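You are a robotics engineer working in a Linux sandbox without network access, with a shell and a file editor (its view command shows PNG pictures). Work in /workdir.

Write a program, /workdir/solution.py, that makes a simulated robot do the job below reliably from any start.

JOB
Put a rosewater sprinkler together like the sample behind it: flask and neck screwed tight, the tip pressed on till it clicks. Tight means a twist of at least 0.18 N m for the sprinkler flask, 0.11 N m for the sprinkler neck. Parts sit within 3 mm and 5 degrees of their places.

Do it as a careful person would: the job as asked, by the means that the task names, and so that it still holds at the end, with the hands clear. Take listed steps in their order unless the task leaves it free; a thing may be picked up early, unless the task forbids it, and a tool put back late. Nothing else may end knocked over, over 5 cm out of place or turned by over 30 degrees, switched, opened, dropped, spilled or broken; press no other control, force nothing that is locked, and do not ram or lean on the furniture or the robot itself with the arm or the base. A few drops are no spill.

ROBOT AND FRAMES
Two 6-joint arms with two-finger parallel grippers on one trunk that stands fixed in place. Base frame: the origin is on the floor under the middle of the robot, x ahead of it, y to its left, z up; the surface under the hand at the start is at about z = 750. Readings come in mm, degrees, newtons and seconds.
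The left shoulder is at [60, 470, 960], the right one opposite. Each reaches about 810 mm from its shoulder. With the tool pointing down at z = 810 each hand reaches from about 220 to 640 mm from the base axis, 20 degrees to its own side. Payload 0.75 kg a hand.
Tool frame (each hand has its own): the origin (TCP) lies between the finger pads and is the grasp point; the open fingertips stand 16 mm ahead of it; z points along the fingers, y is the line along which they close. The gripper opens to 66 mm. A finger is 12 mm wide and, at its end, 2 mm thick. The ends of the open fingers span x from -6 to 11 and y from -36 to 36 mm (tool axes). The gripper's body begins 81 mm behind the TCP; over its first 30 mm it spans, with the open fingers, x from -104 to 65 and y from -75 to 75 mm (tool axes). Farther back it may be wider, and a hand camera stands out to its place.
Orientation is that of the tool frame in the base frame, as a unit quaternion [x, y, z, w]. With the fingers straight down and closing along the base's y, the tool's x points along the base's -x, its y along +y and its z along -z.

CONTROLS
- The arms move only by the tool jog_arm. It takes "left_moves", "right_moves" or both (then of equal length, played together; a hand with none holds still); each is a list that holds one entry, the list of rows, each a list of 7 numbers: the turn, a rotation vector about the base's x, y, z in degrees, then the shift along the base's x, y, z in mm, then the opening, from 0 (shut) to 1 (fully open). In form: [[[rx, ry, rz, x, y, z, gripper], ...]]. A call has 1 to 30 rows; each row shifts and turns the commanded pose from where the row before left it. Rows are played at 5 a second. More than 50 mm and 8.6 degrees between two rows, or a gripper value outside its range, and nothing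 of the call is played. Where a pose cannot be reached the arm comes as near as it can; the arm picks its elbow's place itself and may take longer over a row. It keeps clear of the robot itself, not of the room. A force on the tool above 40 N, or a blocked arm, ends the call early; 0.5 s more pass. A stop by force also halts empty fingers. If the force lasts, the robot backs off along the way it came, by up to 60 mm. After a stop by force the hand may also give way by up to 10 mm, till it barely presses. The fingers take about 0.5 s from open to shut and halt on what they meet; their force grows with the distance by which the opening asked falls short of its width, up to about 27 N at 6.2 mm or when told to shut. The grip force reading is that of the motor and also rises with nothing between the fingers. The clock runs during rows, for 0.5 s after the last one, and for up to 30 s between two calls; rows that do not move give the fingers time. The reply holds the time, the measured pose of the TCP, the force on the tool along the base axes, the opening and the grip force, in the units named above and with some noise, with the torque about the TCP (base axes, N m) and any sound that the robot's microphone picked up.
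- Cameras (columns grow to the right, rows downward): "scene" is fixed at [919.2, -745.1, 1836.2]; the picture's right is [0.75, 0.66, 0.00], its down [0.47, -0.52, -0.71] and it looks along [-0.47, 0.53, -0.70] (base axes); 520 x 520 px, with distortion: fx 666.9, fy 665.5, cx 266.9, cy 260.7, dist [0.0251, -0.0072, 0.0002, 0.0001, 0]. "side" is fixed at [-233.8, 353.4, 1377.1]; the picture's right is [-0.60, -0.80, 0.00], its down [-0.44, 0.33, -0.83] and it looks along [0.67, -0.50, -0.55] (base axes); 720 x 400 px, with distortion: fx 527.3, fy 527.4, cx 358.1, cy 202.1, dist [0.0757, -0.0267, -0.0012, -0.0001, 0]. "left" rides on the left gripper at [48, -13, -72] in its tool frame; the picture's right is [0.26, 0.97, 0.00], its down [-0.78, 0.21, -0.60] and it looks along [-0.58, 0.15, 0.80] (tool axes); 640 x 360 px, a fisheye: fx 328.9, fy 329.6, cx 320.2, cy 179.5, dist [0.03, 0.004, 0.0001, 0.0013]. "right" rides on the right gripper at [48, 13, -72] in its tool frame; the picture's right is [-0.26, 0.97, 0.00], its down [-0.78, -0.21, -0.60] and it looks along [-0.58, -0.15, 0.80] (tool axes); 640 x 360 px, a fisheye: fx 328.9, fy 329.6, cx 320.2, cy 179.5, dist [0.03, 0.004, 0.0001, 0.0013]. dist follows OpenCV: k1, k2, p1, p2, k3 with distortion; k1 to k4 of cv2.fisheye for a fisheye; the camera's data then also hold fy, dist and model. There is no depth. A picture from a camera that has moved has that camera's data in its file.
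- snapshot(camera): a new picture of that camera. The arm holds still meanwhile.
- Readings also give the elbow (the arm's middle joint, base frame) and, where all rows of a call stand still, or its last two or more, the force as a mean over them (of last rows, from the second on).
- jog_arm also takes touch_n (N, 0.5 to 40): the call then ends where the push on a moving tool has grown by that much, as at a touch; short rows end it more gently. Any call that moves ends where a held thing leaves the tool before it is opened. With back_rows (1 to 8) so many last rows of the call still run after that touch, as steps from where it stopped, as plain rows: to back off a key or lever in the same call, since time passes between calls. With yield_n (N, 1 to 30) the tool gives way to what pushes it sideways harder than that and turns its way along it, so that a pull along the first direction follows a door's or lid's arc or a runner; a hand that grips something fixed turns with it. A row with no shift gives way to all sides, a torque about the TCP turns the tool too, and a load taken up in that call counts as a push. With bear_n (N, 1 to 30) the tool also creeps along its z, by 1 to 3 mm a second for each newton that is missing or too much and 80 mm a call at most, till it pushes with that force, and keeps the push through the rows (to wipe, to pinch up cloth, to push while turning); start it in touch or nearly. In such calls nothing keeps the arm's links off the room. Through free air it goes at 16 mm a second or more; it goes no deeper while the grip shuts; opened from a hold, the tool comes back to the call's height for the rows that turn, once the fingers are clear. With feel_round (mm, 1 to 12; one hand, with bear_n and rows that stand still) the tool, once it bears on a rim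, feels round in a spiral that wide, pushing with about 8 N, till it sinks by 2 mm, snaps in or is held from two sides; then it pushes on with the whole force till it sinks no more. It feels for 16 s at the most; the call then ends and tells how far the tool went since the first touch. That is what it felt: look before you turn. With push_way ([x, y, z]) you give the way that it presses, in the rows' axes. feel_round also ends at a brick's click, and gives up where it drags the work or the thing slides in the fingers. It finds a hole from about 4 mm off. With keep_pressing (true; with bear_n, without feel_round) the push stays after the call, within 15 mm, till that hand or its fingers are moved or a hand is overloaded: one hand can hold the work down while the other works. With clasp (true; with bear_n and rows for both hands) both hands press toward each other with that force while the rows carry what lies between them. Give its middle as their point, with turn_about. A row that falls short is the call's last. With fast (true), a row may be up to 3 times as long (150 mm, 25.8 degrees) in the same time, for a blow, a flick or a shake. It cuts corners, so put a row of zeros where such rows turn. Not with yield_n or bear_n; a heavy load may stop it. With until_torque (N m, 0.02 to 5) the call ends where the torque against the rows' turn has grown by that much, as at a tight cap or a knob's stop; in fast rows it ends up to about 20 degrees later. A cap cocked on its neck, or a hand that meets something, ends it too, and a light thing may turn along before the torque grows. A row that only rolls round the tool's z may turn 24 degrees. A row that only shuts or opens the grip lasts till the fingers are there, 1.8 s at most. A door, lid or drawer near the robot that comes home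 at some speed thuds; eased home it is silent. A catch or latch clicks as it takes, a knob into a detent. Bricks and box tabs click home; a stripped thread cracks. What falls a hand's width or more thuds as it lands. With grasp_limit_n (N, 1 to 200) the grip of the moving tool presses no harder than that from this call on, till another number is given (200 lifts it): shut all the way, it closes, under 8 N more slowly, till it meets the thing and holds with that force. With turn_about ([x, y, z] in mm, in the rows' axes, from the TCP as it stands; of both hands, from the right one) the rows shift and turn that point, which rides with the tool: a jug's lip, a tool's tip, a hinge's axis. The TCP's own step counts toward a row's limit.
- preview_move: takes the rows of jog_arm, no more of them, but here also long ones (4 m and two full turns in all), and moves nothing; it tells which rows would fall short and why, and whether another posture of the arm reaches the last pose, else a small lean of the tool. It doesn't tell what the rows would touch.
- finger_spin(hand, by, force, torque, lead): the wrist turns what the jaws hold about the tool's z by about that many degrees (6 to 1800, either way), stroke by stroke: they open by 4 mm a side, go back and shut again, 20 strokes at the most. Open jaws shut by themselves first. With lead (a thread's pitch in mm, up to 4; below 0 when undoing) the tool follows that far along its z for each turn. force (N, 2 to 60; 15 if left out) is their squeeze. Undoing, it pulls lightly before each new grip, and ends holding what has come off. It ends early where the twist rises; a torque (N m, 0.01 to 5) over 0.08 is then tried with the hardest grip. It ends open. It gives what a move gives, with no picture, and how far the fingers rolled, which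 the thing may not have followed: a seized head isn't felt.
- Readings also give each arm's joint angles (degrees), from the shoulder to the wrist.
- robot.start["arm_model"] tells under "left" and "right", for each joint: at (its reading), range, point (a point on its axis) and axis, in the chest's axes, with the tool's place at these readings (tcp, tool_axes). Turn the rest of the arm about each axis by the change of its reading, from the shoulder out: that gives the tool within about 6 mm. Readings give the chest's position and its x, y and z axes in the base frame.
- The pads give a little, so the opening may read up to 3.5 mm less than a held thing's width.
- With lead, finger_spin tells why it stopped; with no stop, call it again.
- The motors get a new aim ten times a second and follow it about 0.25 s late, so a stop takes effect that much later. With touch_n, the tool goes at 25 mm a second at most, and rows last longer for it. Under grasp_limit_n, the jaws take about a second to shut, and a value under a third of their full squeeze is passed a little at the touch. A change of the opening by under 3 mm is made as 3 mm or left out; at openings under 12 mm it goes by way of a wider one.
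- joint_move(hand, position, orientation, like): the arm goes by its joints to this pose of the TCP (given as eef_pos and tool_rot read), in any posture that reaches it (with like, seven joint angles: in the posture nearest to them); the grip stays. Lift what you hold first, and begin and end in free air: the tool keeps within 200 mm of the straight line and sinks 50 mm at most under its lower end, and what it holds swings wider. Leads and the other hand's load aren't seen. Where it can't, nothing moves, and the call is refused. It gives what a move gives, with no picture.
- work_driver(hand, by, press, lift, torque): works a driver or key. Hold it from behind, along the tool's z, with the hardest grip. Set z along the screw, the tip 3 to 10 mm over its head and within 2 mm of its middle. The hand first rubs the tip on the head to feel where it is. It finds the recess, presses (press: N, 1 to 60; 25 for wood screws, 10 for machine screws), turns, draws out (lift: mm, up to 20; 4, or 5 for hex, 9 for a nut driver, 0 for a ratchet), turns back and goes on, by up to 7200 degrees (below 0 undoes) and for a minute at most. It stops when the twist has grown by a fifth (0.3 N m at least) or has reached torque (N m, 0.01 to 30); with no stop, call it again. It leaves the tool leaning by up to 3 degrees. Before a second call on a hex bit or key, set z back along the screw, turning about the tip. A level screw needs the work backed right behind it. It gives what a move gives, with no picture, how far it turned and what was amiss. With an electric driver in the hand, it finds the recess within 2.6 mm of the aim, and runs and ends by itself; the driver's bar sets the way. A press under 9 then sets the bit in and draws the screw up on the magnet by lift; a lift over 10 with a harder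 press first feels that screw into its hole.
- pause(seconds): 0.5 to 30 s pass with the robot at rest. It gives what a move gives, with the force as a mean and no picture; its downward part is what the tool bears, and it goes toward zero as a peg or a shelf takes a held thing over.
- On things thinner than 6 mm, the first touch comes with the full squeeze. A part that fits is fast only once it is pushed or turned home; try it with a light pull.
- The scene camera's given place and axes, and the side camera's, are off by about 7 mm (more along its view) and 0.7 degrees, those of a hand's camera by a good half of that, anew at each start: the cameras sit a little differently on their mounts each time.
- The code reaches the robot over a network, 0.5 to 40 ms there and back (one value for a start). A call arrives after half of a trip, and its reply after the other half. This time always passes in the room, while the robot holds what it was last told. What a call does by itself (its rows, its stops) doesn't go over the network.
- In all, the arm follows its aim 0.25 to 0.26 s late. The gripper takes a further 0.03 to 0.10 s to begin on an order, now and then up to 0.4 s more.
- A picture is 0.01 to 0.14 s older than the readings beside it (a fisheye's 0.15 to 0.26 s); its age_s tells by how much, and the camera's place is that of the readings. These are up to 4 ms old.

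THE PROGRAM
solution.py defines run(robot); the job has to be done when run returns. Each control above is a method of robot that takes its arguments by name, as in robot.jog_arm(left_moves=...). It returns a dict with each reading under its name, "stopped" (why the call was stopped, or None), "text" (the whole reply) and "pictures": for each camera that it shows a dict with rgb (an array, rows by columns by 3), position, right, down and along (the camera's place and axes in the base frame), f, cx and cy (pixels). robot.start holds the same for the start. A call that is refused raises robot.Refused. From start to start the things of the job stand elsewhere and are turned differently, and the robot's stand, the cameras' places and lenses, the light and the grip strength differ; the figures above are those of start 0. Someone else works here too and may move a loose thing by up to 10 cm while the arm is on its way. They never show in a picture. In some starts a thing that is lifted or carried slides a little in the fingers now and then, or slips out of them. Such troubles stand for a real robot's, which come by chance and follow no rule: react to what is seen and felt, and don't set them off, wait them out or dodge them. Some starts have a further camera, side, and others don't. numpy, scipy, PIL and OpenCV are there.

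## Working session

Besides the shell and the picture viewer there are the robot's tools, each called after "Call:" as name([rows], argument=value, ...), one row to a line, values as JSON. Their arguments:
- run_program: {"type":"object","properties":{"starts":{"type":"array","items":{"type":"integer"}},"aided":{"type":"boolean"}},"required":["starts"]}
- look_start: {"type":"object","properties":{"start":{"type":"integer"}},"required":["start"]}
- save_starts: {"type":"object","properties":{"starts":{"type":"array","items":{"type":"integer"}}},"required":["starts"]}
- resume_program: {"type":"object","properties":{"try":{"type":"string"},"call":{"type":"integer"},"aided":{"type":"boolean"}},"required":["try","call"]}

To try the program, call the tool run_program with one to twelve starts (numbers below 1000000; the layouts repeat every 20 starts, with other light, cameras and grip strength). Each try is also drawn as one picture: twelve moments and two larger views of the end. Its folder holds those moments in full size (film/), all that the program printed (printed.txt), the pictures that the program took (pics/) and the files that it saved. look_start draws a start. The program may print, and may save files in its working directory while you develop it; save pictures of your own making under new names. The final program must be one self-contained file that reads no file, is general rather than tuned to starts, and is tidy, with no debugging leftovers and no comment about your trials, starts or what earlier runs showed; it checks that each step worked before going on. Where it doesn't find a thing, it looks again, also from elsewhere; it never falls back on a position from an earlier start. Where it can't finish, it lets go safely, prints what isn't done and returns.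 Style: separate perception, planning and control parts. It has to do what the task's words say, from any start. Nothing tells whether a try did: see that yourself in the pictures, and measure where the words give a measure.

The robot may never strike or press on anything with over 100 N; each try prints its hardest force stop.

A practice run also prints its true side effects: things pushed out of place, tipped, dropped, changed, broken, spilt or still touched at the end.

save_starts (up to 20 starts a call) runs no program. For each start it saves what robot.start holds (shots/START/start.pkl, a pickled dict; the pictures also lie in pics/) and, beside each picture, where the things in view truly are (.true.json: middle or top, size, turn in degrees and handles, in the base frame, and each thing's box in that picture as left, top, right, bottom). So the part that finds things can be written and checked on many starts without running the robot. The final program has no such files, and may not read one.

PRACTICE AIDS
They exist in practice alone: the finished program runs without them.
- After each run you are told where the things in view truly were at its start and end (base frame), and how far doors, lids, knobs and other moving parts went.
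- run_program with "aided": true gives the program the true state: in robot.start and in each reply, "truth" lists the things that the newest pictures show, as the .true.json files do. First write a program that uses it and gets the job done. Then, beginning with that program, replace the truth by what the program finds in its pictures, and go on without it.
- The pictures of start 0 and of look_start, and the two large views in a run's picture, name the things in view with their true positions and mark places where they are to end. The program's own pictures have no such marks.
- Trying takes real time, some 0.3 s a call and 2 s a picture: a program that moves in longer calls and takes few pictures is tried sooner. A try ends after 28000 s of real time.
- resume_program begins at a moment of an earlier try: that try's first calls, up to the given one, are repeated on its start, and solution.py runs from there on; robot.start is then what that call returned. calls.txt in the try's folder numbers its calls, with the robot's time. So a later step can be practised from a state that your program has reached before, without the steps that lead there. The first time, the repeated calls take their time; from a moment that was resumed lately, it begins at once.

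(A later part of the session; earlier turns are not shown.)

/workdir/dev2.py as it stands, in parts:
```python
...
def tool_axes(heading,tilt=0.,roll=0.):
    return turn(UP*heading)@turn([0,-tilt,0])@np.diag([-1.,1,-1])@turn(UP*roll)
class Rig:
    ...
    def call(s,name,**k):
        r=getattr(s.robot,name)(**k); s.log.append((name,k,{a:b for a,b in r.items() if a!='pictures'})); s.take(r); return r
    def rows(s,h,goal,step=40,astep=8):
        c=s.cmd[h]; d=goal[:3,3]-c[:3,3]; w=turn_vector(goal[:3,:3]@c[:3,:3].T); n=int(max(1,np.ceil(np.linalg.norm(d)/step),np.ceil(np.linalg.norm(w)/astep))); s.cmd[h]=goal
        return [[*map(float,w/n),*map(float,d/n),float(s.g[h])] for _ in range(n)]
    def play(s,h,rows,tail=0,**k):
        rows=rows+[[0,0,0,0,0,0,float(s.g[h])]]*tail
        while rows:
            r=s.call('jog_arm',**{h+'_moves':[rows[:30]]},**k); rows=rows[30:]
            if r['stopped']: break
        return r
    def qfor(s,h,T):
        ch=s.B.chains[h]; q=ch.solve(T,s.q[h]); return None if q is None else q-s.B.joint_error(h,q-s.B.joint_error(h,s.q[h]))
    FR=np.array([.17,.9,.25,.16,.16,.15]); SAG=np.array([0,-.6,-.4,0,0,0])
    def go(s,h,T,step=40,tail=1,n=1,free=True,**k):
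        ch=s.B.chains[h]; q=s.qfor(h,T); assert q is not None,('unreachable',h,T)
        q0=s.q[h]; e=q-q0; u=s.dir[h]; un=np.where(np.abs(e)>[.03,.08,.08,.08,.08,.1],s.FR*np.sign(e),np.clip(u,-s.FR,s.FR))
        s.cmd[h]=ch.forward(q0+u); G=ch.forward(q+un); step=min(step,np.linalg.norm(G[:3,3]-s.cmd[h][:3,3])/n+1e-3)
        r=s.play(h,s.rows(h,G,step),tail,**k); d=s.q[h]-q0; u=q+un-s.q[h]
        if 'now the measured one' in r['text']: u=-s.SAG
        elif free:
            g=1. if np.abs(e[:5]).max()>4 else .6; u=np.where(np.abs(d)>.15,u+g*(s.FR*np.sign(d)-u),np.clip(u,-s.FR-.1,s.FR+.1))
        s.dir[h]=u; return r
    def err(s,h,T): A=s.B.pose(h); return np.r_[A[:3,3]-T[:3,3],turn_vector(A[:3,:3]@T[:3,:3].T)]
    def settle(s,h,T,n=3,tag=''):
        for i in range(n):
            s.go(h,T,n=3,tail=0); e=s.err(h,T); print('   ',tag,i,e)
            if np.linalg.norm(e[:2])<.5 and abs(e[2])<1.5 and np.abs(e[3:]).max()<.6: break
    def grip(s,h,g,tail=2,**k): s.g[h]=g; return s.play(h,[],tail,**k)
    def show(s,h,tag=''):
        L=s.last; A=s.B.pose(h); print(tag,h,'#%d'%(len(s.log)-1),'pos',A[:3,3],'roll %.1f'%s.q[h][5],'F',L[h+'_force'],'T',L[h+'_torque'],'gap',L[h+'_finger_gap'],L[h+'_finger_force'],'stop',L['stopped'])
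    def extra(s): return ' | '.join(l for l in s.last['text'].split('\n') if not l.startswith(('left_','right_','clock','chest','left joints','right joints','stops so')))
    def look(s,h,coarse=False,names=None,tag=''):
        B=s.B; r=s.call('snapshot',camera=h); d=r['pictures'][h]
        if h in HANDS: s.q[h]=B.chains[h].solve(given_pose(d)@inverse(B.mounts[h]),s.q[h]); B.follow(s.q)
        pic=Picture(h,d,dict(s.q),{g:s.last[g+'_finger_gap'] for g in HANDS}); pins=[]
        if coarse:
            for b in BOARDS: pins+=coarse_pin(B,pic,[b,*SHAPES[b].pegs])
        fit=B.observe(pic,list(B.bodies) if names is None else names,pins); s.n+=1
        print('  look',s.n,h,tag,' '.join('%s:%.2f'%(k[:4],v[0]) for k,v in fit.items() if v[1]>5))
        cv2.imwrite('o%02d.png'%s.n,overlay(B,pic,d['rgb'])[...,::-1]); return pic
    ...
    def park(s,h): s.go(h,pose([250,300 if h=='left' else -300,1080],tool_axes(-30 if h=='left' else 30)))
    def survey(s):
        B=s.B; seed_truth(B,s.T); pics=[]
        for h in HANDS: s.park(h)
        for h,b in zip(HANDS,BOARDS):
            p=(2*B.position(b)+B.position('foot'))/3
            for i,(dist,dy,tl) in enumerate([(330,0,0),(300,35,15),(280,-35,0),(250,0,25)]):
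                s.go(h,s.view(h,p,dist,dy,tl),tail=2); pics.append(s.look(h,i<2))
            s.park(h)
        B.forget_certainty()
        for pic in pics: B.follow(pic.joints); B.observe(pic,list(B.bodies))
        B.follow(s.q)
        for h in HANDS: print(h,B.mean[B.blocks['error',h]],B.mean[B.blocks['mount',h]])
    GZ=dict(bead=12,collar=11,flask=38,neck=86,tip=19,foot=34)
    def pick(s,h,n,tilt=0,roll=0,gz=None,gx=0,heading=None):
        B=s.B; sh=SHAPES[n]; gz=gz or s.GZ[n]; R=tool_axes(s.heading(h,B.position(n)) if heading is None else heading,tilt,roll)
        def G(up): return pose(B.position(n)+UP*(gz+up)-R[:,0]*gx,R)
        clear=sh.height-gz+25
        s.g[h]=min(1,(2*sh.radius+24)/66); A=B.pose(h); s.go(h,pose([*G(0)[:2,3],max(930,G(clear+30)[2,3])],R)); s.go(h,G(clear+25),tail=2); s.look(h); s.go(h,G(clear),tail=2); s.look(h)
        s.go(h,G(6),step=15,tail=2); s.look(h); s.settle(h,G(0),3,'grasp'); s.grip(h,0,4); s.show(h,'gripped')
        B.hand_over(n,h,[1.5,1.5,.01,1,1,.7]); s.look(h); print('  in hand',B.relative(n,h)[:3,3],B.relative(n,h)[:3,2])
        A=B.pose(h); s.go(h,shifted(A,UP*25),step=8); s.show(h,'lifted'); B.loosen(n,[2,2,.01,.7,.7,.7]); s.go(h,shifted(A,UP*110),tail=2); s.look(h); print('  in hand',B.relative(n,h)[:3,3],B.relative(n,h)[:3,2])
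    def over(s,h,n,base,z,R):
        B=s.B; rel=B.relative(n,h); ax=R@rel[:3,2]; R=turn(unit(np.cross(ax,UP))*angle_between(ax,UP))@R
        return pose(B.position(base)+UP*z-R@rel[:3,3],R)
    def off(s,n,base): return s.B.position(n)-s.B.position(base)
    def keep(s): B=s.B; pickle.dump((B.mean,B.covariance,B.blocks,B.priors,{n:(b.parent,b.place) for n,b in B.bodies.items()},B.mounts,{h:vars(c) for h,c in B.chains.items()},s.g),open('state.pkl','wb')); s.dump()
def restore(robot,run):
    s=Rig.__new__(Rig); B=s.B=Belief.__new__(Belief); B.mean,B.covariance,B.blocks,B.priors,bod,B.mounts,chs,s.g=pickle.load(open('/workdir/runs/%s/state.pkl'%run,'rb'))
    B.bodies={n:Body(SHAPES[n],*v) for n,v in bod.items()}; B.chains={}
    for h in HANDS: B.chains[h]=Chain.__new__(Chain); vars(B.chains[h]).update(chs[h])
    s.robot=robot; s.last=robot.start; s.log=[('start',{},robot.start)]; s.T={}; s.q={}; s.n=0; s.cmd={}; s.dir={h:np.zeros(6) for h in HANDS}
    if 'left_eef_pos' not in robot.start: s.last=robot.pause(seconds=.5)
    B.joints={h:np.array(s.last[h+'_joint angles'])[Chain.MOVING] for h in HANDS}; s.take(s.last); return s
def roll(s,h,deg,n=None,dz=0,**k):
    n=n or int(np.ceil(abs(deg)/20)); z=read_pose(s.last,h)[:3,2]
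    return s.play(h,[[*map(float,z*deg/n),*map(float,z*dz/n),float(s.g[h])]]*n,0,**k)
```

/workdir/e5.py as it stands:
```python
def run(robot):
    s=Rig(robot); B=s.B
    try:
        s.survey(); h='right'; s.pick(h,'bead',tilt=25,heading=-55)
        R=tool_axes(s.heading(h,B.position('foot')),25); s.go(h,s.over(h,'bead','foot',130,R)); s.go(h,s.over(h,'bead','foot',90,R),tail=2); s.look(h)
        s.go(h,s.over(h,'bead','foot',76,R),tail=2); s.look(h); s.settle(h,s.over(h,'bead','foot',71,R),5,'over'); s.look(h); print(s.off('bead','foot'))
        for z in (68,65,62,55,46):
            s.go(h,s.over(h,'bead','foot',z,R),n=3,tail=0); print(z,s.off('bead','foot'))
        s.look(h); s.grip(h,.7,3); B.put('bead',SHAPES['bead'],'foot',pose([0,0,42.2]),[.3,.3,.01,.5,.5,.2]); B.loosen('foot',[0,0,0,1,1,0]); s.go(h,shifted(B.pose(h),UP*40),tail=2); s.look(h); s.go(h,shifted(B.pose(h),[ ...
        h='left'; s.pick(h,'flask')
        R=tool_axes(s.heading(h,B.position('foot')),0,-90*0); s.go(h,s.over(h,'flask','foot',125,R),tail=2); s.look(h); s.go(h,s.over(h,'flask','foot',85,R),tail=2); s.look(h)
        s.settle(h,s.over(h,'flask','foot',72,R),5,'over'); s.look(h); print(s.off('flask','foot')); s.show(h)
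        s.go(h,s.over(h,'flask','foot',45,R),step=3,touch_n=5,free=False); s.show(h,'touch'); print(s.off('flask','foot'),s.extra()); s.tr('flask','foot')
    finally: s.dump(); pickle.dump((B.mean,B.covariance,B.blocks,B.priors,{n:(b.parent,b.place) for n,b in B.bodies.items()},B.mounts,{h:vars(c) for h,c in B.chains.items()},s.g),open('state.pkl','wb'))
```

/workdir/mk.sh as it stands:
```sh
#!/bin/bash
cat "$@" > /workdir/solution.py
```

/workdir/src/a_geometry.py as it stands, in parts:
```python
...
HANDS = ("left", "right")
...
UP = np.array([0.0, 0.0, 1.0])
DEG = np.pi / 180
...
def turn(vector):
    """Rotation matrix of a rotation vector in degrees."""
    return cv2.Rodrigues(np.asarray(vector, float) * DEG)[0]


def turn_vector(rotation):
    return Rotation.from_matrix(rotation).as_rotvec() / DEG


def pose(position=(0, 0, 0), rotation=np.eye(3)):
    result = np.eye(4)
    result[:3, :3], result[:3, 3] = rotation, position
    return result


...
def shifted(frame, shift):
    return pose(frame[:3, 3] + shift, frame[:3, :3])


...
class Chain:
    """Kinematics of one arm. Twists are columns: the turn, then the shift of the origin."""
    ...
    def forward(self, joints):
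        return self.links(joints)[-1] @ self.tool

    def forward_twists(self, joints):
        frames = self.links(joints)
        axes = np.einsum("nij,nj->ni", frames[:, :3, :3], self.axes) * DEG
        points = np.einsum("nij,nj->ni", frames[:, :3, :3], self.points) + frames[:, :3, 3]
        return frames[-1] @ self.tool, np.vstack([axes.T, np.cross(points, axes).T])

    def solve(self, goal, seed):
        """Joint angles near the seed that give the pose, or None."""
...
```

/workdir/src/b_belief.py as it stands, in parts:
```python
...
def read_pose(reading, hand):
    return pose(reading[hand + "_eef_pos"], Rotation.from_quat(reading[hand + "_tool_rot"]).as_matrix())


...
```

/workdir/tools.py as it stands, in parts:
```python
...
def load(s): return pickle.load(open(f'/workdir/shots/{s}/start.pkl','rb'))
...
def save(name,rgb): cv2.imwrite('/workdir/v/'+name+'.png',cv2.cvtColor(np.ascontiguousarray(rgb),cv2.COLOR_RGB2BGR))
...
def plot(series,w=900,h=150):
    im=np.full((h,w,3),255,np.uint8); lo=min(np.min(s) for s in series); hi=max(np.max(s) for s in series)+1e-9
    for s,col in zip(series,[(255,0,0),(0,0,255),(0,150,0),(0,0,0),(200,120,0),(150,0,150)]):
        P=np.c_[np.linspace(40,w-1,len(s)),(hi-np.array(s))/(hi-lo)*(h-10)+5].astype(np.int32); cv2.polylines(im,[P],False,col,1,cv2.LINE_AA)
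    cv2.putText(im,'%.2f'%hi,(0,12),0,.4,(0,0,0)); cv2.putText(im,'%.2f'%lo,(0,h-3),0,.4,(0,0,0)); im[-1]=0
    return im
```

Call:
resume_program(try="009_start0", call=84, aided=true)

```text
start 0: the program ran to its end; ended at 302 s after 17 calls; force stops 0; side effects: sp bulb is still touched; picture: runs/010_start0/film.png
truly, at the start (base frame, mm): sprinkler foot middle [413.0, 57.0, 783.0], turned 80.0 degrees; copper bead middle [344.0, -173.0, 777.0], turned 89.0 degrees; green petal collar middle [376.0, 181.0, 775.0], turned 82.0 degrees; sprinkler flask middle [388.0, 270.0, 808.0], turned 82.0 degrees; sprinkler neck middle [343.0, -233.0, 811.0], turned 89.0 degrees; pierced sprinkler tip middle [344.0, -113.0, 776.0], turned 89.0 degrees; long peg board middle [344.0, -173.0, 764.0], turned -91.0 degrees; sample sign middle [511.0, 54.0, 769.0], turned -65.0 degrees; water jug middle [400.0, -400.0, 855.0], turned -70.0 degrees; small peg board middle [382.0, 226.0, 764.0], turned -98.0 degrees; sample sprinkler middle [674.0, 107.0, 879.0], turned 65.0 degrees
truly, at the end (base frame, mm): sprinkler foot middle [417.0, 54.0, 784.0], turned 60.0 degrees; copper bead middle [417.0, 54.0, 799.0], turned -173.0 degrees; green petal collar middle [375.0, 182.0, 775.0], turned 83.0 degrees; sprinkler flask middle [417.0, 54.0, 854.0], turned 112.0 degrees; sprinkler neck middle [342.0, -235.0, 811.0], turned 89.0 degrees; pierced sprinkler tip middle [343.0, -115.0, 776.0], turned 89.0 degrees; sample sign middle [511.0, 54.0, 769.0], turned -65.0 degrees; small peg board middle [381.0, 226.0, 764.0], turned -97.0 degrees; long peg board middle [342.0, -175.0, 764.0], turned -91.0 degrees; sample sprinkler middle [674.0,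 107.0, 879.0], turned 65.0 degrees; water jug middle [400.0, -400.0, 855.0], turned -70.0 degrees; white paper wrapper middle [721.0, 222.0, 751.0], its own corners [[725.0, 197.0, 750.0], [744.0, 233.0, 750.0], [717.0, 247.0, 750.0], [699.0, 212.0, 750.0]], 100% lying open; red and green broom middle [765.0, -71.0, 774.0], turned 16.0 degrees
bear left #1 pos [411.75  55.35 847.89] roll 2.1 F [-0.9, 2.1, 4.1] T [0.15, 0.12, 0.0] gap 56.3 27.3 stop None

  truth flask [415.0, 54.0] yaw 64 tilt 4 z[809.0, 906.0]; foot [413.0, 56.0] yaw 80 tilt 0 z[750.0, 817.0];
roll left #3 pos [413.21  56.52 846.78] roll -48.1 F [-1.4, 2.2, 5.0] T [0.21, -0.22, -0.01] gap 56.0 26.2 stop None

  truth flask [415.0, 56.0] yaw 14 tilt 1 z[809.0, 903.0]; foot [414.0, 56.0] yaw 78 tilt 1 z[750.0, 818.0];
roll left #5 pos [413.27  56.17 846.41] roll -98.4 F [-8.1, 9.8, 6.3] T [-0.18, -0.3, 0.01] gap 56.0 26.8 stop None

  truth flask [414.0, 56.0] yaw -36 tilt 0 z[809.0, 902.0]; foot [414.0, 56.0] yaw 78 tilt 0 z[750.0, 818.0];
roll left #7 pos [413.22  56.1  845.81] roll -148.4 F [-5.8, 7.2, 5.6] T [0.35, -0.19, 0.01] gap 56.0 26.4 stop None

  truth flask [414.0, 56.0] yaw -85 tilt 0 z[809.0, 901.0]; foot [414.0, 56.0] yaw 78 tilt 0 z[750.0, 817.0];
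  truth flask [414.0, 56.0] yaw -85 tilt 0 z[809.0, 901.0]; foot [414.0, 56.0] yaw 78 tilt 0 z[750.0, 817.0];
  look 1 side  
spin left #12 pos [415.42  57.32 842.86] roll -173.0 F [-0.8, 0.2, 0.3] T [-0.12, -0.1, 0.0] gap 65.5 0.1 stop None
fingers rolled: 341.0 | strokes: 5
  truth flask [416.0, 58.0] yaw -58 tilt 0 z[808.0, 900.0]; foot [416.0, 58.0] yaw 66 tilt 0 z[750.0, 817.0];
spin left #14 pos [416.06  55.73 837.84] roll -147.2 F [-0.1, 0.1, 0.3] T [0.02, 0.04, 0.03] gap 65.5 0.2 stop None
fingers rolled: 106.0 | strokes: 5
  truth flask [417.0, 57.0] yaw -162 tilt 0 z[808.0, 900.0]; foot [417.0, 57.0] yaw 64 tilt 0 z[750.0, 817.0];
spin left #16 pos [416.78  54.24 833.47] roll -145.8 F [-3.5, 3.8, 0.9] T [0.08, -0.06, 0.06] gap 52.5 13.0 stop the arm has no room for the strokes
fingers rolled: 86.0 | strokes: 3 | stopped: the arm has no room for the strokes
  truth flask [417.0, 54.0] yaw 112 tilt 0 z[807.0, 900.0]; foot [417.0, 54.0] yaw 60 tilt 0 z[750.0, 817.0];
```

```bash
cd /workdir && cat >> dev2.py <<'E'
def brief(s,h,tag,*names):
    L=s.last; x=s.extra(); s.call('snapshot',camera='scene'); A=s.B.pose(h)
    print(tag,'#%d'%(len(s.log)-1),A[:3,3],'roll %.1f'%s.q[h][5],'F',L[h+'_force'],'Tz',L[h+'_torque'][2],L[h+'_finger_gap'],' '.join('%s y%d t%d z%d'%(n,s.T[n]['yaw'],s.T[n]['tilt'],s.T[n]['foot_top_z'][0]) for n in names),x[:150])
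E
cat > e8.py <<'E'
def run(robot):
    s=restore(robot,'009_start0'); B=s.B; h='left'; N=('flask','foot')
    try:
        s.grip(h,0,5,bear_n=6); brief(s,h,'bear',*N)
        roll(s,h,160,bear_n=6); brief(s,h,'roll',*N)
        for k in range(3):
            s.grip(h,1,3); brief(s,h,'open',*N); roll(s,h,-320); brief(s,h,'back',*N); s.grip(h,0,4); brief(s,h,'shut',*N)
            for i in range(4 if k<1 else 8):
                r=roll(s,h,80 if k<1 else 40,4,bear_n=8,until_torque=.1); brief(s,h,'roll',*N)
                if r['stopped']: break
            if r['stopped']: break
        for i in range(10):
            r=roll(s,h,4,4,bear_n=15); brief(s,h,'slow',*N)
    finally: s.keep()
E
./mk.sh src/a_geometry.py src/b_belief.py devtruth.py dev2.py e8.py
```

```text
(no output)
```

Call:
resume_program(try="009_start0", call=84, aided=true)

```text
start 0: the program ran to its end; ended at 166 s after 82 calls; force stops 0; side effects: sp bulb is still touched; picture: runs/011_start0/film.png
truly, at the start (base frame, mm): sprinkler foot middle [413.0, 57.0, 783.0], turned 80.0 degrees; copper bead middle [344.0, -173.0, 777.0], turned 89.0 degrees; green petal collar middle [376.0, 181.0, 775.0], turned 82.0 degrees; sprinkler flask middle [388.0, 270.0, 808.0], turned 82.0 degrees; sprinkler neck middle [343.0, -233.0, 811.0], turned 89.0 degrees; pierced sprinkler tip middle [344.0, -113.0, 776.0], turned 89.0 degrees; long peg board middle [344.0, -173.0, 764.0], turned -91.0 degrees; sample sign middle [511.0, 54.0, 769.0], turned -65.0 degrees; water jug middle [400.0, -400.0, 855.0], turned -70.0 degrees; small peg board middle [382.0, 226.0, 764.0], turned -98.0 degrees; sample sprinkler middle [674.0, 107.0, 879.0], turned 65.0 degrees
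truly, at the end (base frame, mm): sprinkler foot middle [426.0, 54.0, 784.0], turned -4.0 degrees; copper bead middle [426.0, 54.0, 799.0], turned 126.0 degrees; green petal collar middle [375.0, 182.0, 775.0], turned 83.0 degrees; sprinkler flask middle [425.0, 54.0, 854.0], turned -21.0 degrees; sprinkler neck middle [342.0, -235.0, 811.0], turned 89.0 degrees; pierced sprinkler tip middle [343.0, -115.0, 776.0], turned 89.0 degrees; sample sign middle [511.0, 54.0, 769.0], turned -65.0 degrees; small peg board middle [381.0, 226.0, 764.0], turned -97.0 degrees; long peg board middle [342.0, -175.0, 764.0], turned -91.0 degrees; sample sprinkler middle [674.0, 107.0, 879.0], turned 65.0 degrees; water jug middle [400.0, -400.0, 855.0], turned -70.0 degrees; white paper wrapper middle [721.0, 222.0, 751.0], its own corners [[725.0, 197.0, 750.0], [744.0, 233.0, 750.0], [717.0, 247.0, 750.0], [699.0, 212.0, 750.0]], 100% lying open; red and green broom middle [765.0, -71.0, 774.0], turned 16.0 degrees
sk y158 t8 z807 foot y19 t8 z749 
roll #56 [412.27  49.36 825.17] roll -36.6 F [-0.3, 0.4, 8.7] Tz 0.03 49.3 flask y118 t7 z807 foot y16 t7 z748 
roll #58 [412.17  51.77 824.59] roll -76.2 F [0.7, -0.2, 8.9] Tz 0.04 49.3 flask y78 t6 z807 foot y10 t6 z748 
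roll #60 [414.75  54.17 823.39] roll -116.2 F [3.1, -2.7, 10.4] Tz 0.08 49.3 flask y38 t4 z807 foot y3 t4 z749 
roll #62 [418.62  57.58 822.39] roll -156.3 F [4.1, -1.3, 11.1] Tz 0.03 49.3 flask y-1 t2 z807 foot y1 t2 z750 
slow #64 [420.02  56.97 821.98] roll -160.5 F [3.6, -0.2, 15.3] Tz 0.06 49.3 flask y-5 t1 z807 foot y-2 t1 z750 
slow #66 [420.41  56.98 821.87] roll -164.1 F [-1.6, 4.7, 14.7] Tz 0.05 49.3 flask y-9 t1 z807 foot y-3 t1 z750 
slow #68 [420.81  57.07 821.67] roll -168.2 F [-0.6, 4.9, 15.8] Tz 0.05 49.3 flask y-13 t1 z807 foot y-3 t1 z750 
slow #70 [421.5   57.37 821.47] roll -172.4 F [4.8, -1.7, 18.0] Tz 0.06 49.3 flask y-17 t1 z807 foot y-4 t1 z750 
slow #72 [421.71  57.17 821.47] roll -175.2 F [3.9, -0.9, 17.6] Tz 0.03 49.3 flask y-20 t1 z807 foot y-4 t1 z750 left hand out of reach, approached as far as the arm can: row 4 (row 4: joint 6 at its end (1 is at the shoulder); short by 0.0 mm and 0.0 degrees)
slow #74 [421.71  57.07 821.58] roll -175.2 F [1.8, 2.0, 16.9] Tz 0.0 49.3 flask y-20 t1 z807 foot y-4 t1 z750 left hand out of reach, approached as far as the arm can: row 1 (row 1: joint 6 at its end (1 is at the shoulder); short by 0.0 mm and 1.0 degrees)
slow #76 [421.61  57.07 821.57] roll -175.3 F [7.4, -3.6, 17.0] Tz 0.01 49.3 flask y-20 t1 z807 foot y-4 t1 z750 left hand out of reach, approached as far as the arm can: row 1 (row 1: joint 6 at its end (1 is at the shoulder); short by 0.0 mm and 1.0 degrees)
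slow #78 [421.61  56.97 821.57] roll -175.4 F [6.4, -1.6, 17.0] Tz 0.01 49.3 flask y-20 t1 z807 foot y-4 t1 z750 left hand out of reach, approached as far as the arm can: row 1 (row 1: joint 6 at its end (1 is at the shoulder); short by 0.0 mm and 1.0 degrees)
slow #80 [421.61  56.97 821.57] roll -175.4 F [6.8, -2.0, 16.8] Tz -0.02 49.3 flask y-20 t1 z807 foot y-4 t1 z750 left hand out of reach, approached as far as the arm can: row 1 (row 1: joint 6 at its end (1 is at the shoulder); short by 0.0 mm and 1.0 degrees)
slow #82 [421.5   56.97 821.57] roll -175.6 F [6.2, -2.5, 17.2] Tz 0.06 49.3 flask y-21 t1 z807 foot y-4 t1 z750 left hand out of reach, approached as far as the arm can: row 1 (row 1: joint 6 at its end (1 is at the shoulder); short by 0.0 mm and 1.0 degrees)
```

```bash
cd /workdir && head -n -12 runs/011_start0/printed.txt | cut -c1-220
```

```text
bear #2 [411.75  55.35 847.89] roll 2.1 F [-0.9, 2.1, 4.1] Tz 0.0 56.3 flask y64 t4 z809 foot y80 t0 z750 
roll #4 [413.68  55.9  845.89] roll -157.7 F [-1.9, 3.3, 8.4] Tz 0.02 56.0 flask y-96 t0 z809 foot y77 t0 z750 
open #6 [413.67  56.1  845.89] roll -157.8 F [2.6, -3.2, 0.7] Tz -0.01 66.1 flask y-96 t0 z809 foot y77 t0 z750 
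back #8 [411.16  55.38 836.12] roll 161.6 F [2.7, -2.7, 1.2] Tz 0.01 66.1 flask y-96 t0 z809 foot y77 t0 z750 
shut #10 [411.85  56.48 836.03] roll 161.7 F [4.6, -5.8, 3.0] Tz -0.03 52.8 flask y-95 t0 z809 foot y78 t0 z750 
roll #12 [411.73  56.28 835.4 ] roll 81.8 F [-8.6, 10.2, 9.9] Tz 0.02 52.8 flask y-175 t0 z809 foot y76 t0 z750 
roll #14 [411.83  56.18 833.13] roll 1.8 F [-5.2, 5.5, 6.1] Tz 0.09 52.2 flask y105 t0 z809 foot y77 t0 z750 
roll #16 [412.54  55.69 831.94] roll -78.6 F [-9.8, 10.8, 8.9] Tz 0.05 51.9 flask y24 t0 z808 foot y77 t0 z750 
roll #18 [412.25  55.99 829.36] roll -158.4 F [-5.8, 5.7, 7.8] Tz 0.07 51.3 flask y-56 t0 z808 foot y77 t0 z750 
open #20 [412.15  55.99 829.26] roll -158.8 F [5.2, -5.0, 0.8] Tz -0.03 66.1 flask y-57 t0 z808 foot y77 t0 z750 
back #22 [416.13  58.89 822.38] roll 159.9 F [3.6, -1.6, 6.5] Tz -0.11 66.1 flask y27 t1 z808 foot y77 t1 z750 
shut #24 [411.44  54.3  823.25] roll 160.3 F [6.9, -7.4, 5.5] Tz -0.02 49.6 flask y28 t2 z809 foot y70 t2 z749 
roll #26 [416.01  59.19 823.55] roll 121.5 F [-1.0, 3.9, 11.4] Tz 0.06 49.6 flask y-10 t4 z808 foot y65 t4 z749 
roll #28 [421.79  62.58 825.15] roll 81.0 F [4.6, -1.3, 10.8] Tz -0.03 49.6 flask y-50 t7 z808 foot y60 t7 z749 
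roll #30 [425.78  63.16 826.05] roll 41.3 F [-3.3, 8.0, 8.6] Tz 0.07 49.6 flask y-89 t10 z807 foot y51 t10 z748 
roll #32 [426.5   61.56 826.76] roll 1.3 F [1.6, 2.6, 8.7] Tz 0.09 49.6 flask y-129 t12 z806 foot y38 t12 z747 
roll #34 [422.93  57.46 826.56] roll -38.8 F [4.4, -1.6, 9.6] Tz -0.01 49.6 flask y-170 t12 z805 foot y30 t12 z747 
roll #36 [414.99  51.47 826.58] roll -78.1 F [6.6, -6.7, 13.7] Tz 0.09 49.6 flask y149 t12 z806 foot y29 t12 z749 
roll #38 [413.7   53.87 826.21] roll -118.1 F [3.2, -3.1, 13.0] Tz 0.05 49.6 flask y108 t11 z807 foot y16 t11 z749 
roll #40 [417.97  58.88 825.32] roll -158.1 F [5.9, -3.2, 12.5] Tz 0.05 49.6 flask y69 t8 z807 foot y-1 t8 z749 
open #42 [420.95  61.88 824.83] roll -158.1 F [4.8, -3.8, 1.5] Tz 0.02 65.8 flask y69 t1 z807 foot y-2 t1 z750 
back #44 [415.31  53.17 825.81] roll 160.8 F [-0.8, 1.2, 7.6] Tz -0.03 66.1 flask y-51 t7 z808 foot y18 t7 z748 
shut #46 [417.29  55.17 824.91] roll 161.6 F [7.0, -7.0, 9.6] Tz 0.01 49.3 flask y-42 t5 z808 foot y35 t5 z749 
roll #48 [420.99  56.56 825.22] roll 122.4 F [5.2, -3.5, 12.0] Tz 0.03 49.3 flask y-81 t6 z808 foot y30 t6 z748 
roll #50 [422.89  56.95 825.82] roll 82.7 F [-0.1, 1.6, 6.9] Tz 0.02 49.3 flask y-121 t8 z808 foot y22 t8 z748 
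roll #52 [420.72  53.25 825.63] roll 42.8 F [3.9, -2.1, 10.9] Tz 0.01 49.3 flask y-161 t8 z807 foot y20 t8 z749 
roll #54 [415.86  49.45 825.55] roll 3.3 F [4.7, -5.3, 13.4] Tz 0.02 49.3 flask y158 t8 z807 foot y19 t8 z749 
roll #56 [412.27  49.36 825.17] roll -36.6 F [-0.3, 0.4, 8.7] Tz 0.03 49.3 flask y118 t7 z807 foot y16 t7 z748 
roll #58 [412.17  51.77 824.59] roll -76.2 F [0.7, -0.2, 8.9] Tz 0.04 49.3 flask y78 t6 z807 foot y10 t6 z748 
```

```bash
cd /workdir && cat > t2.py <<'E'
from tools import *
exec(open('src/a_geometry.py').read()); np.set_printoptions(precision=3,suppress=True,linewidth=200)
ch=Chain(load(0),'left'); D=np.load('/workdir/runs/007_start0/id.npy'); c=D[:,1:7]; q=D[:,7:13]; tau=[]
for d in D:
    T,tw=ch.forward_twists(d[7:13]); w=tw[:3]/DEG; v=(tw[3:]+np.cross(tw[:3].T,T[:3,3]).T)/DEG/1000; tau.append(v.T@d[13:16]+w.T@d[16:19])
tau=np.array(tau); lag=c-q; dq=np.vstack([np.zeros(6),np.diff(q,axis=0)]); ims=[]
for j in range(6):
    X=np.c_[tau[:,j],np.ones(len(q))]; w=np.linalg.lstsq(X,lag[:,j],rcond=None)[0]; print(j,w,'res',(lag[:,j]-X@w).std().round(3),'lag sd',lag[:,j].std().round(3),'tau up/down',tau[dq[:,j]>.12,j].mean().round(3),tau[dq[:,j]<-.12,j].mean().round(3),tau[dq[:,j]>.12,j].std().round(3))
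    ims.append(plot([lag[:,j],X@w],w=1600,h=130))
save('a',np.vstack(ims))
E
python3 t2.py
```

```text
0 [-0.157  0.356] res 0.133 lag sd 0.14 tau up/down -0.03 0.028 0.296
1 [-0.086 -0.604] res 0.691 lag sd 0.696 tau up/down 0.047 0.273 1.036
2 [-0.119 -0.203] res 0.408 lag sd 0.465 tau up/down -1.384 1.209 1.491
3 [-0.513 -0.885] res 0.19 lag sd 0.201 tau up/down -0.046 0.063 0.117
4 [-0.007 -0.335] res 0.301 lag sd 0.301 tau up/down 0.039 -0.455 1.335
5 [-1.767  0.448] res 0.208 lag sd 0.213 tau up/down -0.011 0.003 0.023
```

View /workdir/v/a.png

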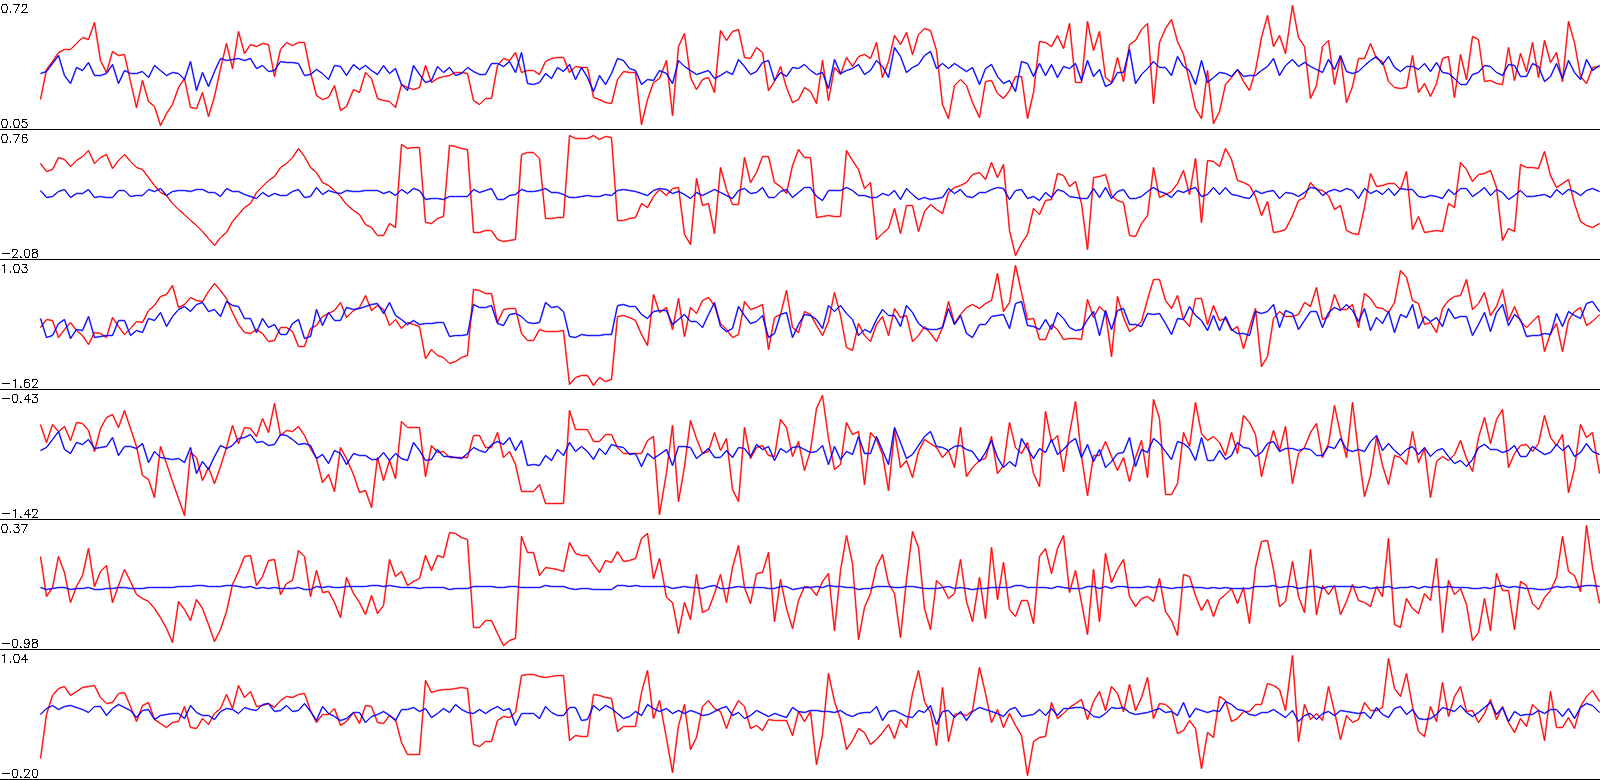

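```bash
cd /workdir && python3 - <<'E'
s=open('dev2.py').read()
a=s.index("    FR=np.array"); b=s.index("    def err(")
s=s[:a]+'''    FR=np.array([.17,.9,.25,.16,.16,.15])
    def go(s,h,T,step=40,tail=1,n=1,free=True,extra=0,astep=8,**k):
        ch=s.B.chains[h]; q=s.qfor(h,T); assert q is not None,('unreachable',h,T)
        q0=s.q[h]; e=q-q0; c0=s.cmd[h]; u=ch.solve(c0,q0)-q0-s.dir[h]; un=np.where(np.abs(e)>[.03,.08,.08,.08,.08,.1],s.FR*np.sign(e),np.clip(u,-s.FR,s.FR))
        c=q+un+s.dir[h]+extra; G=ch.forward(c); step=min(step,np.linalg.norm(G[:3,3]-c0[:3,3])/n+1e-3)
        r=s.play(h,s.rows(h,G,step,astep),tail,**k); d=s.q[h]-q0; u=c-s.q[h]-s.dir[h]
        if r['stopped']: s.rebase(h,c0,r)
        elif free:
            g=.8 if np.abs(e[:5]).max()>4 else .5; s.dir[h]=s.dir[h]+np.where(np.abs(d)>.15,g*(u-s.FR*np.sign(d)),u-np.clip(u,-s.FR-.1,s.FR+.1))
        return r
    def rebase(s,h,c0,r):
        M=read_pose(r,h); G=s.cmd[h]
        if 'now the measured one' in r['text']: s.cmd[h]=M
        else:
            d=G[:3,3]-c0[:3,3]; f=(M[:3,3]-c0[:3,3])@d/(d@d+1e-9); s.cmd[h]=pose(c0[:3,3]+f*d,turn(np.clip(f,0,1)*turn_vector(G[:3,:3]@c0[:3,:3].T))@c0[:3,:3])
    def sync(s,h):
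        T=pose([250,300 if h=='left' else -300,1080],tool_axes(-30 if h=='left' else 30)); s.call('joint_move',hand=h,position=list(map(float,T[:3,3])),orientation=list(map(float,Rotation.from_matrix(T[:3,:3]).as_quat()))); s.cmd[h]=T; print('sync',s.lag(h),s.extra())
    def lag(s,h): return s.B.chains[h].solve(s.cmd[h],s.q[h])-s.q[h]
'''+s[b:]
s=s.replace("for h in HANDS: s.park(h)\n        for h,b","for h in HANDS: s.sync(h)\n        for h,b").replace("flask=38","flask=30")
s=s.replace("B.chains.items()},s.g)","B.chains.items()},s.g,s.cmd,s.dir)").replace("chs,s.g=pickle","chs,s.g,s.cmd,s.dir=pickle").replace(" s.cmd={}; s.dir={h:np.zeros(6) for h in HANDS}\n    if","\n    if")
s=s.replace("z=read_pose(s.last,h)[:3,2]\n","z=s.cmd[h][:3,2]; s.cmd[h]=s.cmd[h]@pose([0,0,dz],turn(UP*deg))\n")
s=s.replace("print('   ',tag,i,e)","print('   ',tag,i,e[:3],s.dir[h])")
s=s.replace("        print('  look',s.n","        if tag: print('  look',s.n")
open('dev2.py','w').write(s)
s=open('e5.py').read()
a=s.index("        s.go(h,s.over(h,'flask','foot',45,R)"); 
s=s[:a]+"    finally: s.keep()\n"
open('e5.py','w').write(s)
E
./mk.sh src/a_geometry.py src/b_belief.py devtruth.py dev2.py e5.py
```

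```text
(no output)
```

Call:
run_program(starts=[0], aided=true)

```text
start 0: the program ran to its end; ended at 92 s after 79 calls; force stops 0; side effects: sp bulb is still touched; picture: runs/012_start0/film.png
truly, at the start (base frame, mm): sprinkler foot middle [413.0, 57.0, 783.0], turned 80.0 degrees; copper bead middle [344.0, -173.0, 777.0], turned 89.0 degrees; green petal collar middle [376.0, 181.0, 775.0], turned 82.0 degrees; sprinkler flask middle [388.0, 270.0, 808.0], turned 82.0 degrees; sprinkler neck middle [343.0, -233.0, 811.0], turned 89.0 degrees; pierced sprinkler tip middle [344.0, -113.0, 776.0], turned 89.0 degrees; long peg board middle [344.0, -173.0, 764.0], turned -91.0 degrees; sample sign middle [511.0, 54.0, 769.0], turned -65.0 degrees; water jug middle [400.0, -400.0, 855.0], turned -70.0 degrees; small peg board middle [382.0, 226.0, 764.0], turned -98.0 degrees; sample sprinkler middle [674.0, 107.0, 879.0], turned 65.0 degrees
truly, at the end (base frame, mm): sprinkler foot middle [414.0, 58.0, 783.0], turned 80.0 degrees; copper bead middle [414.0, 58.0, 799.0], turned -161.0 degrees; green petal collar middle [375.0, 182.0, 775.0], turned 83.0 degrees; sprinkler flask middle [414.0, 57.0, 871.0], turned 67.0 degrees; sprinkler neck middle [342.0, -235.0, 811.0], turned 89.0 degrees; pierced sprinkler tip middle [343.0, -115.0, 776.0], turned 89.0 degrees; sample sign middle [511.0, 54.0, 769.0], turned -65.0 degrees; small peg board middle [380.0, 226.0, 764.0], turned -97.0 degrees; long peg board middle [343.0, -175.0, 764.0], turned -91.0 degrees; sample sprinkler middle [674.0, 107.0, 879.0], turned 65.0 degrees; water jug middle [400.0, -400.0, 855.0], turned -70.0 degrees; white paper wrapper middle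 [721.0, 222.0, 751.0], its own corners [[725.0, 197.0, 750.0], [744.0, 233.0, 750.0], [717.0, 247.0, 750.0], [699.0, 212.0, 750.0]], 100% lying open; red and green broom middle [765.0, -71.0, 774.0], turned 16.0 degrees
sync [-0.1  -0.98  0.05 -0.11 -0.3  -0.31] 
sync [-0.23 -0.89  0.05  0.2  -0.29 -0.09] 
left [-0.15  0.07  0.09 -0.46  0.44 -2.69] [-0.7   0.49 -0.06 -3.13 -0.51  0.67]
right [-1.77 -0.35  0.5   3.69  1.84 -3.97] [ 0.08 -0.18  0.39 -1.52 -1.93  4.02]
    grasp 0 [-0.16  0.8   0.41] [ 0.13 -1.17 -0.34 -0.16 -0.16  0.29]
    grasp 1 [1.06 2.57 2.12] [ 0.11 -1.12 -0.05 -0.16 -0.23  0.23]
    grasp 2 [-0.74  0.64 -0.44] [ 0.11 -1.12 -0.05 -0.34 -0.15  0.33]
gripped right #31 pos [ 338.2  -173.71  780.53] roll 133.7 F [-0.5, -0.1, 3.8] T [-0.06, 0.09, -0.14] gap 27.8 27.1 stop None
  in hand [4.08 0.5  8.81] [-0.4  -0.01 -0.91]
lifted right #33 pos [ 337.84 -173.64  805.47] roll 132.0 F [0.5, 0.1, -5.5] T [0.18, -0.09, 0.1] gap 27.8 27.4 stop None
  in hand [5.14 0.58 7.85] [-0.35 -0.01 -0.94]
    over 0 [-2.09  1.83  0.03] [-0.01 -1.49 -0.13  0.07 -0.51  0.16]
    over 1 [-0.28  0.02 -2.4 ] [-0.01 -1.51 -0.25  0.13 -0.32  0.16]
    over 2 [-0.73 -1.07 -1.87] [-0.01 -1.46 -0.78  0.19 -0.11  0.16]
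    over 3 [0.48 1.19 3.34] [-0.01 -1.46 -0.56  0.18 -0.25 -0.13]
    over 4 [0.02 1.05 0.46] [-0.01 -1.46 -0.52  0.18 -0.16 -0.41]
[ 0.08  1.08 71.21]
68 [-1.78 -0.06 66.63]
65 [-0.5  -0.46 65.38]
62 [ 0.15  0.12 62.76]
55 [-1.02  0.35 54.84]
46 [ 0.2   1.19 49.13]
  truth bead [414.0, 58.0] yaw -161 tilt 0 z[792.0, 806.0]; foot [414.0, 58.0] yaw 80 tilt 0 z[750.0, 817.0];
    grasp 0 [-0.16  0.3   0.43] [-0.02 -1.17 -0.07  0.06 -0.36 -0.19]
gripped left #67 pos [386.72 271.34 792.48] roll 2.9 F [0.8, 0.4, 7.3] T [0.04, 0.1, -0.08] gap 54.2 26.8 stop None
  in hand [-0.27  0.1  29.89] [ 0.01 -0.   -1.  ]
lifted left #69 pos [385.34 271.97 817.08] roll 2.7 F [1.7, -1.1, -8.1] T [-0.1, -0.17, 0.03] gap 54.2 26.7 stop None
  in hand [-0.48  0.07 29.88] [ 0.02 -0.   -1.  ]
    over 0 [ 1.1  -1.26  0.91] [-0.15 -1.37 -0.89  0.09  0.2  -0.02]
    over 1 [ 0.42 -0.33 -1.62] [-0.15 -1.6  -0.74  0.01  0.16  0.07]
    over 2 [ 0.33 -0.13 -1.2 ] [-0.15 -1.84 -0.44 -0.12 -0.14  0.19]
[ 0.43 -0.95 70.52]
 left #79 pos [412.18  56.29 850.3 ] roll 1.9 F [5.1, -5.8, -6.2] T [-0.2, -0.13, 0.0] gap 52.8 22.9 stop None
```

```bash
cd /workdir && head -n -14 runs/012_start0/printed.txt | cut -c1-200; tail -1 runs/012_start0/calls.txt
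```

```text
sync [-0.1  -0.98  0.05 -0.11 -0.3  -0.31] 
sync [-0.23 -0.89  0.05  0.2  -0.29 -0.09] 
left [-0.15  0.07  0.09 -0.46  0.44 -2.69] [-0.7   0.49 -0.06 -3.13 -0.51  0.67]
right [-1.77 -0.35  0.5   3.69  1.84 -3.97] [ 0.08 -0.18  0.39 -1.52 -1.93  4.02]
    grasp 0 [-0.16  0.8   0.41] [ 0.13 -1.17 -0.34 -0.16 -0.16  0.29]
    grasp 1 [1.06 2.57 2.12] [ 0.11 -1.12 -0.05 -0.16 -0.23  0.23]
    grasp 2 [-0.74  0.64 -0.44] [ 0.11 -1.12 -0.05 -0.34 -0.15  0.33]
gripped right #31 pos [ 338.2  -173.71  780.53] roll 133.7 F [-0.5, -0.1, 3.8] T [-0.06, 0.09, -0.14] gap 27.8 27.1 stop None
  in hand [4.08 0.5  8.81] [-0.4  -0.01 -0.91]
lifted right #33 pos [ 337.84 -173.64  805.47] roll 132.0 F [0.5, 0.1, -5.5] T [0.18, -0.09, 0.1] gap 27.8 27.4 stop None
  in hand [5.14 0.58 7.85] [-0.35 -0.01 -0.94]
    over 0 [-2.09  1.83  0.03] [-0.01 -1.49 -0.13  0.07 -0.51  0.16]
    over 1 [-0.28  0.02 -2.4 ] [-0.01 -1.51 -0.25  0.13 -0.32  0.16]
    over 2 [-0.73 -1.07 -1.87] [-0.01 -1.46 -0.78  0.19 -0.11  0.16]
    over 3 [0.48 1.19 3.34] [-0.01 -1.46 -0.56  0.18 -0.25 -0.13]
    over 4 [0.02 1.05 0.46] [-0.01 -1.46 -0.52  0.18 -0.16 -0.41]
[ 0.08  1.08 71.21]
68 [-1.78 -0.06 66.63]
65 [-0.5  -0.46 65.38]
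79 91.8 s snapshot
```

```bash
cd /workdir && sed -i 's/flask=30/flask=42/; s/print(.   .,tag,i,e\[:3\],s.dir\[h\])/s.v and print("   ",tag,i,e[:3])/; s/    FR=np.array/    v=0\n    FR=np.array/' dev2.py && ./mk.sh src/a_geometry.py src/b_belief.py devtruth.py dev2.py e5.py
cat > e8.py <<'E'
def run(robot):
    s=restore(robot,'013_start0'); B=s.B; h='left'; N=('flask','foot')
    try:
        R=B.pose(h)[:3,:3]
        for z in (67,64,61,58,55):
            s.go(h,s.over(h,'flask','foot',z,R),n=3,tail=0,free=z>60); brief(s,h,'down',*N); print('   ',s.off('flask','foot'),s.lag(h))
        for i in range(8):
            s.play(h,s.rows(h,shifted(s.cmd[h],-2.5*UP),1),2); brief(s,h,'press',*N); print('   ',s.lag(h),s.last[h+'_mean force'],s.last[h+'_torque'])
    finally: s.keep()
E
```

```text
(no output)
```

Call:
run_program(starts=[0], aided=true)

```text
start 0: the program ran to its end; ended at 92 s after 80 calls; force stops 0; side effects: sp bulb is still touched; picture: runs/013_start0/film.png
truly, at the start (base frame, mm): sprinkler foot middle [413.0, 57.0, 783.0], turned 80.0 degrees; copper bead middle [344.0, -173.0, 777.0], turned 89.0 degrees; green petal collar middle [376.0, 181.0, 775.0], turned 82.0 degrees; sprinkler flask middle [388.0, 270.0, 808.0], turned 82.0 degrees; sprinkler neck middle [343.0, -233.0, 811.0], turned 89.0 degrees; pierced sprinkler tip middle [344.0, -113.0, 776.0], turned 89.0 degrees; long peg board middle [344.0, -173.0, 764.0], turned -91.0 degrees; sample sign middle [511.0, 54.0, 769.0], turned -65.0 degrees; water jug middle [400.0, -400.0, 855.0], turned -70.0 degrees; small peg board middle [382.0, 226.0, 764.0], turned -98.0 degrees; sample sprinkler middle [674.0, 107.0, 879.0], turned 65.0 degrees
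truly, at the end (base frame, mm): sprinkler foot middle [413.0, 57.0, 783.0], turned 80.0 degrees; copper bead middle [413.0, 56.0, 799.0], turned -159.0 degrees; green petal collar middle [375.0, 183.0, 775.0], turned 83.0 degrees; sprinkler flask middle [412.0, 57.0, 866.0], turned 64.0 degrees; sprinkler neck middle [343.0, -233.0, 811.0], turned 89.0 degrees; pierced sprinkler tip middle [344.0, -113.0, 776.0], turned 89.0 degrees; sample sign middle [511.0, 54.0, 769.0], turned -65.0 degrees; small peg board middle [380.0, 228.0, 764.0], turned -97.0 degrees; long peg board middle [344.0, -173.0, 764.0], turned -91.0 degrees; sample sprinkler middle [674.0, 107.0, 879.0], turned 65.0 degrees; water jug middle [400.0, -400.0, 855.0], turned -70.0 degrees; white paper wrapper middle [721.0, 222.0, 751.0], its own corners [[725.0, 197.0, 750.0], [744.0, 233.0, 750.0], [717.0, 247.0, 750.0], [699.0, 212.0, 750.0]], 100% lying open; red and green broom middle [765.0, -71.0, 774.0], turned 16.0 degrees
sync [-0.1  -0.98  0.05 -0.11 -0.3  -0.31] 
sync [-0.23 -0.89  0.05  0.2  -0.29 -0.09] 
left [-0.18  0.03  0.14 -0.45  0.42 -2.72] [-0.7   0.49 -0.06 -3.13 -0.51  0.68]
right [-1.76 -0.33  0.48  3.69  1.9  -3.96] [ 0.08 -0.17  0.39 -1.53 -1.94  4.02]
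gripped right #31 pos [ 338.8  -172.6   782.22] roll 133.4 F [-0.2, 1.5, -0.3] T [0.03, 0.0, -0.03] gap 28.1 26.7 stop None
  in hand [ 3.31  0.09 10.07] [-0.41  0.   -0.91]
lifted right #33 pos [ 338.76 -172.22  808.93] roll 131.1 F [-0.2, -0.2, -5.5] T [0.21, -0.08, 0.07] gap 28.1 27.0 stop None
  in hand [4.34 0.34 9.14] [-0.35 -0.   -0.94]
[-0.06 -0.22 69.37]
68 [ 0.48  0.1  70.03]
65 [-1.35  0.25 64.32]
62 [-1.7  -1.79 51.43]
55 [-0.84 -0.66 53.8 ]
46 [-0.71 -0.68 42.65]
  truth bead [413.0, 56.0] yaw -159 tilt 0 z[792.0, 806.0]; foot [413.0, 57.0] yaw 80 tilt 0 z[750.0, 817.0];
gripped left #66 pos [386.54 271.19 804.21] roll 2.4 F [2.2, -1.1, 7.8] T [0.2, 0.1, 0.04] gap 56.8 27.1 stop None
  in hand [-0.19 -0.03 41.44] [ 0.01  0.   -1.  ]
lifted left #68 pos [385.66 272.55 828.84] roll 2.4 F [0.3, 0.1, -7.7] T [-0.09, -0.18, 0.04] gap 56.8 26.9 stop None
  in hand [-0.34 -0.02 41.41] [ 0.01 -0.   -1.  ]
[-0.75  0.59 71.12]
 left #80 pos [409.77  56.37 862.55] roll 2.4 F [4.1, -4.7, -5.7] T [-0.17, -0.07, 0.0] gap 56.8 26.5 stop None
```

```bash
cd /workdir && tail -1 runs/013_start0/calls.txt; ./mk.sh src/a_geometry.py src/b_belief.py devtruth.py dev2.py e8.py
```

```text
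80 92.2 s snapshot
```

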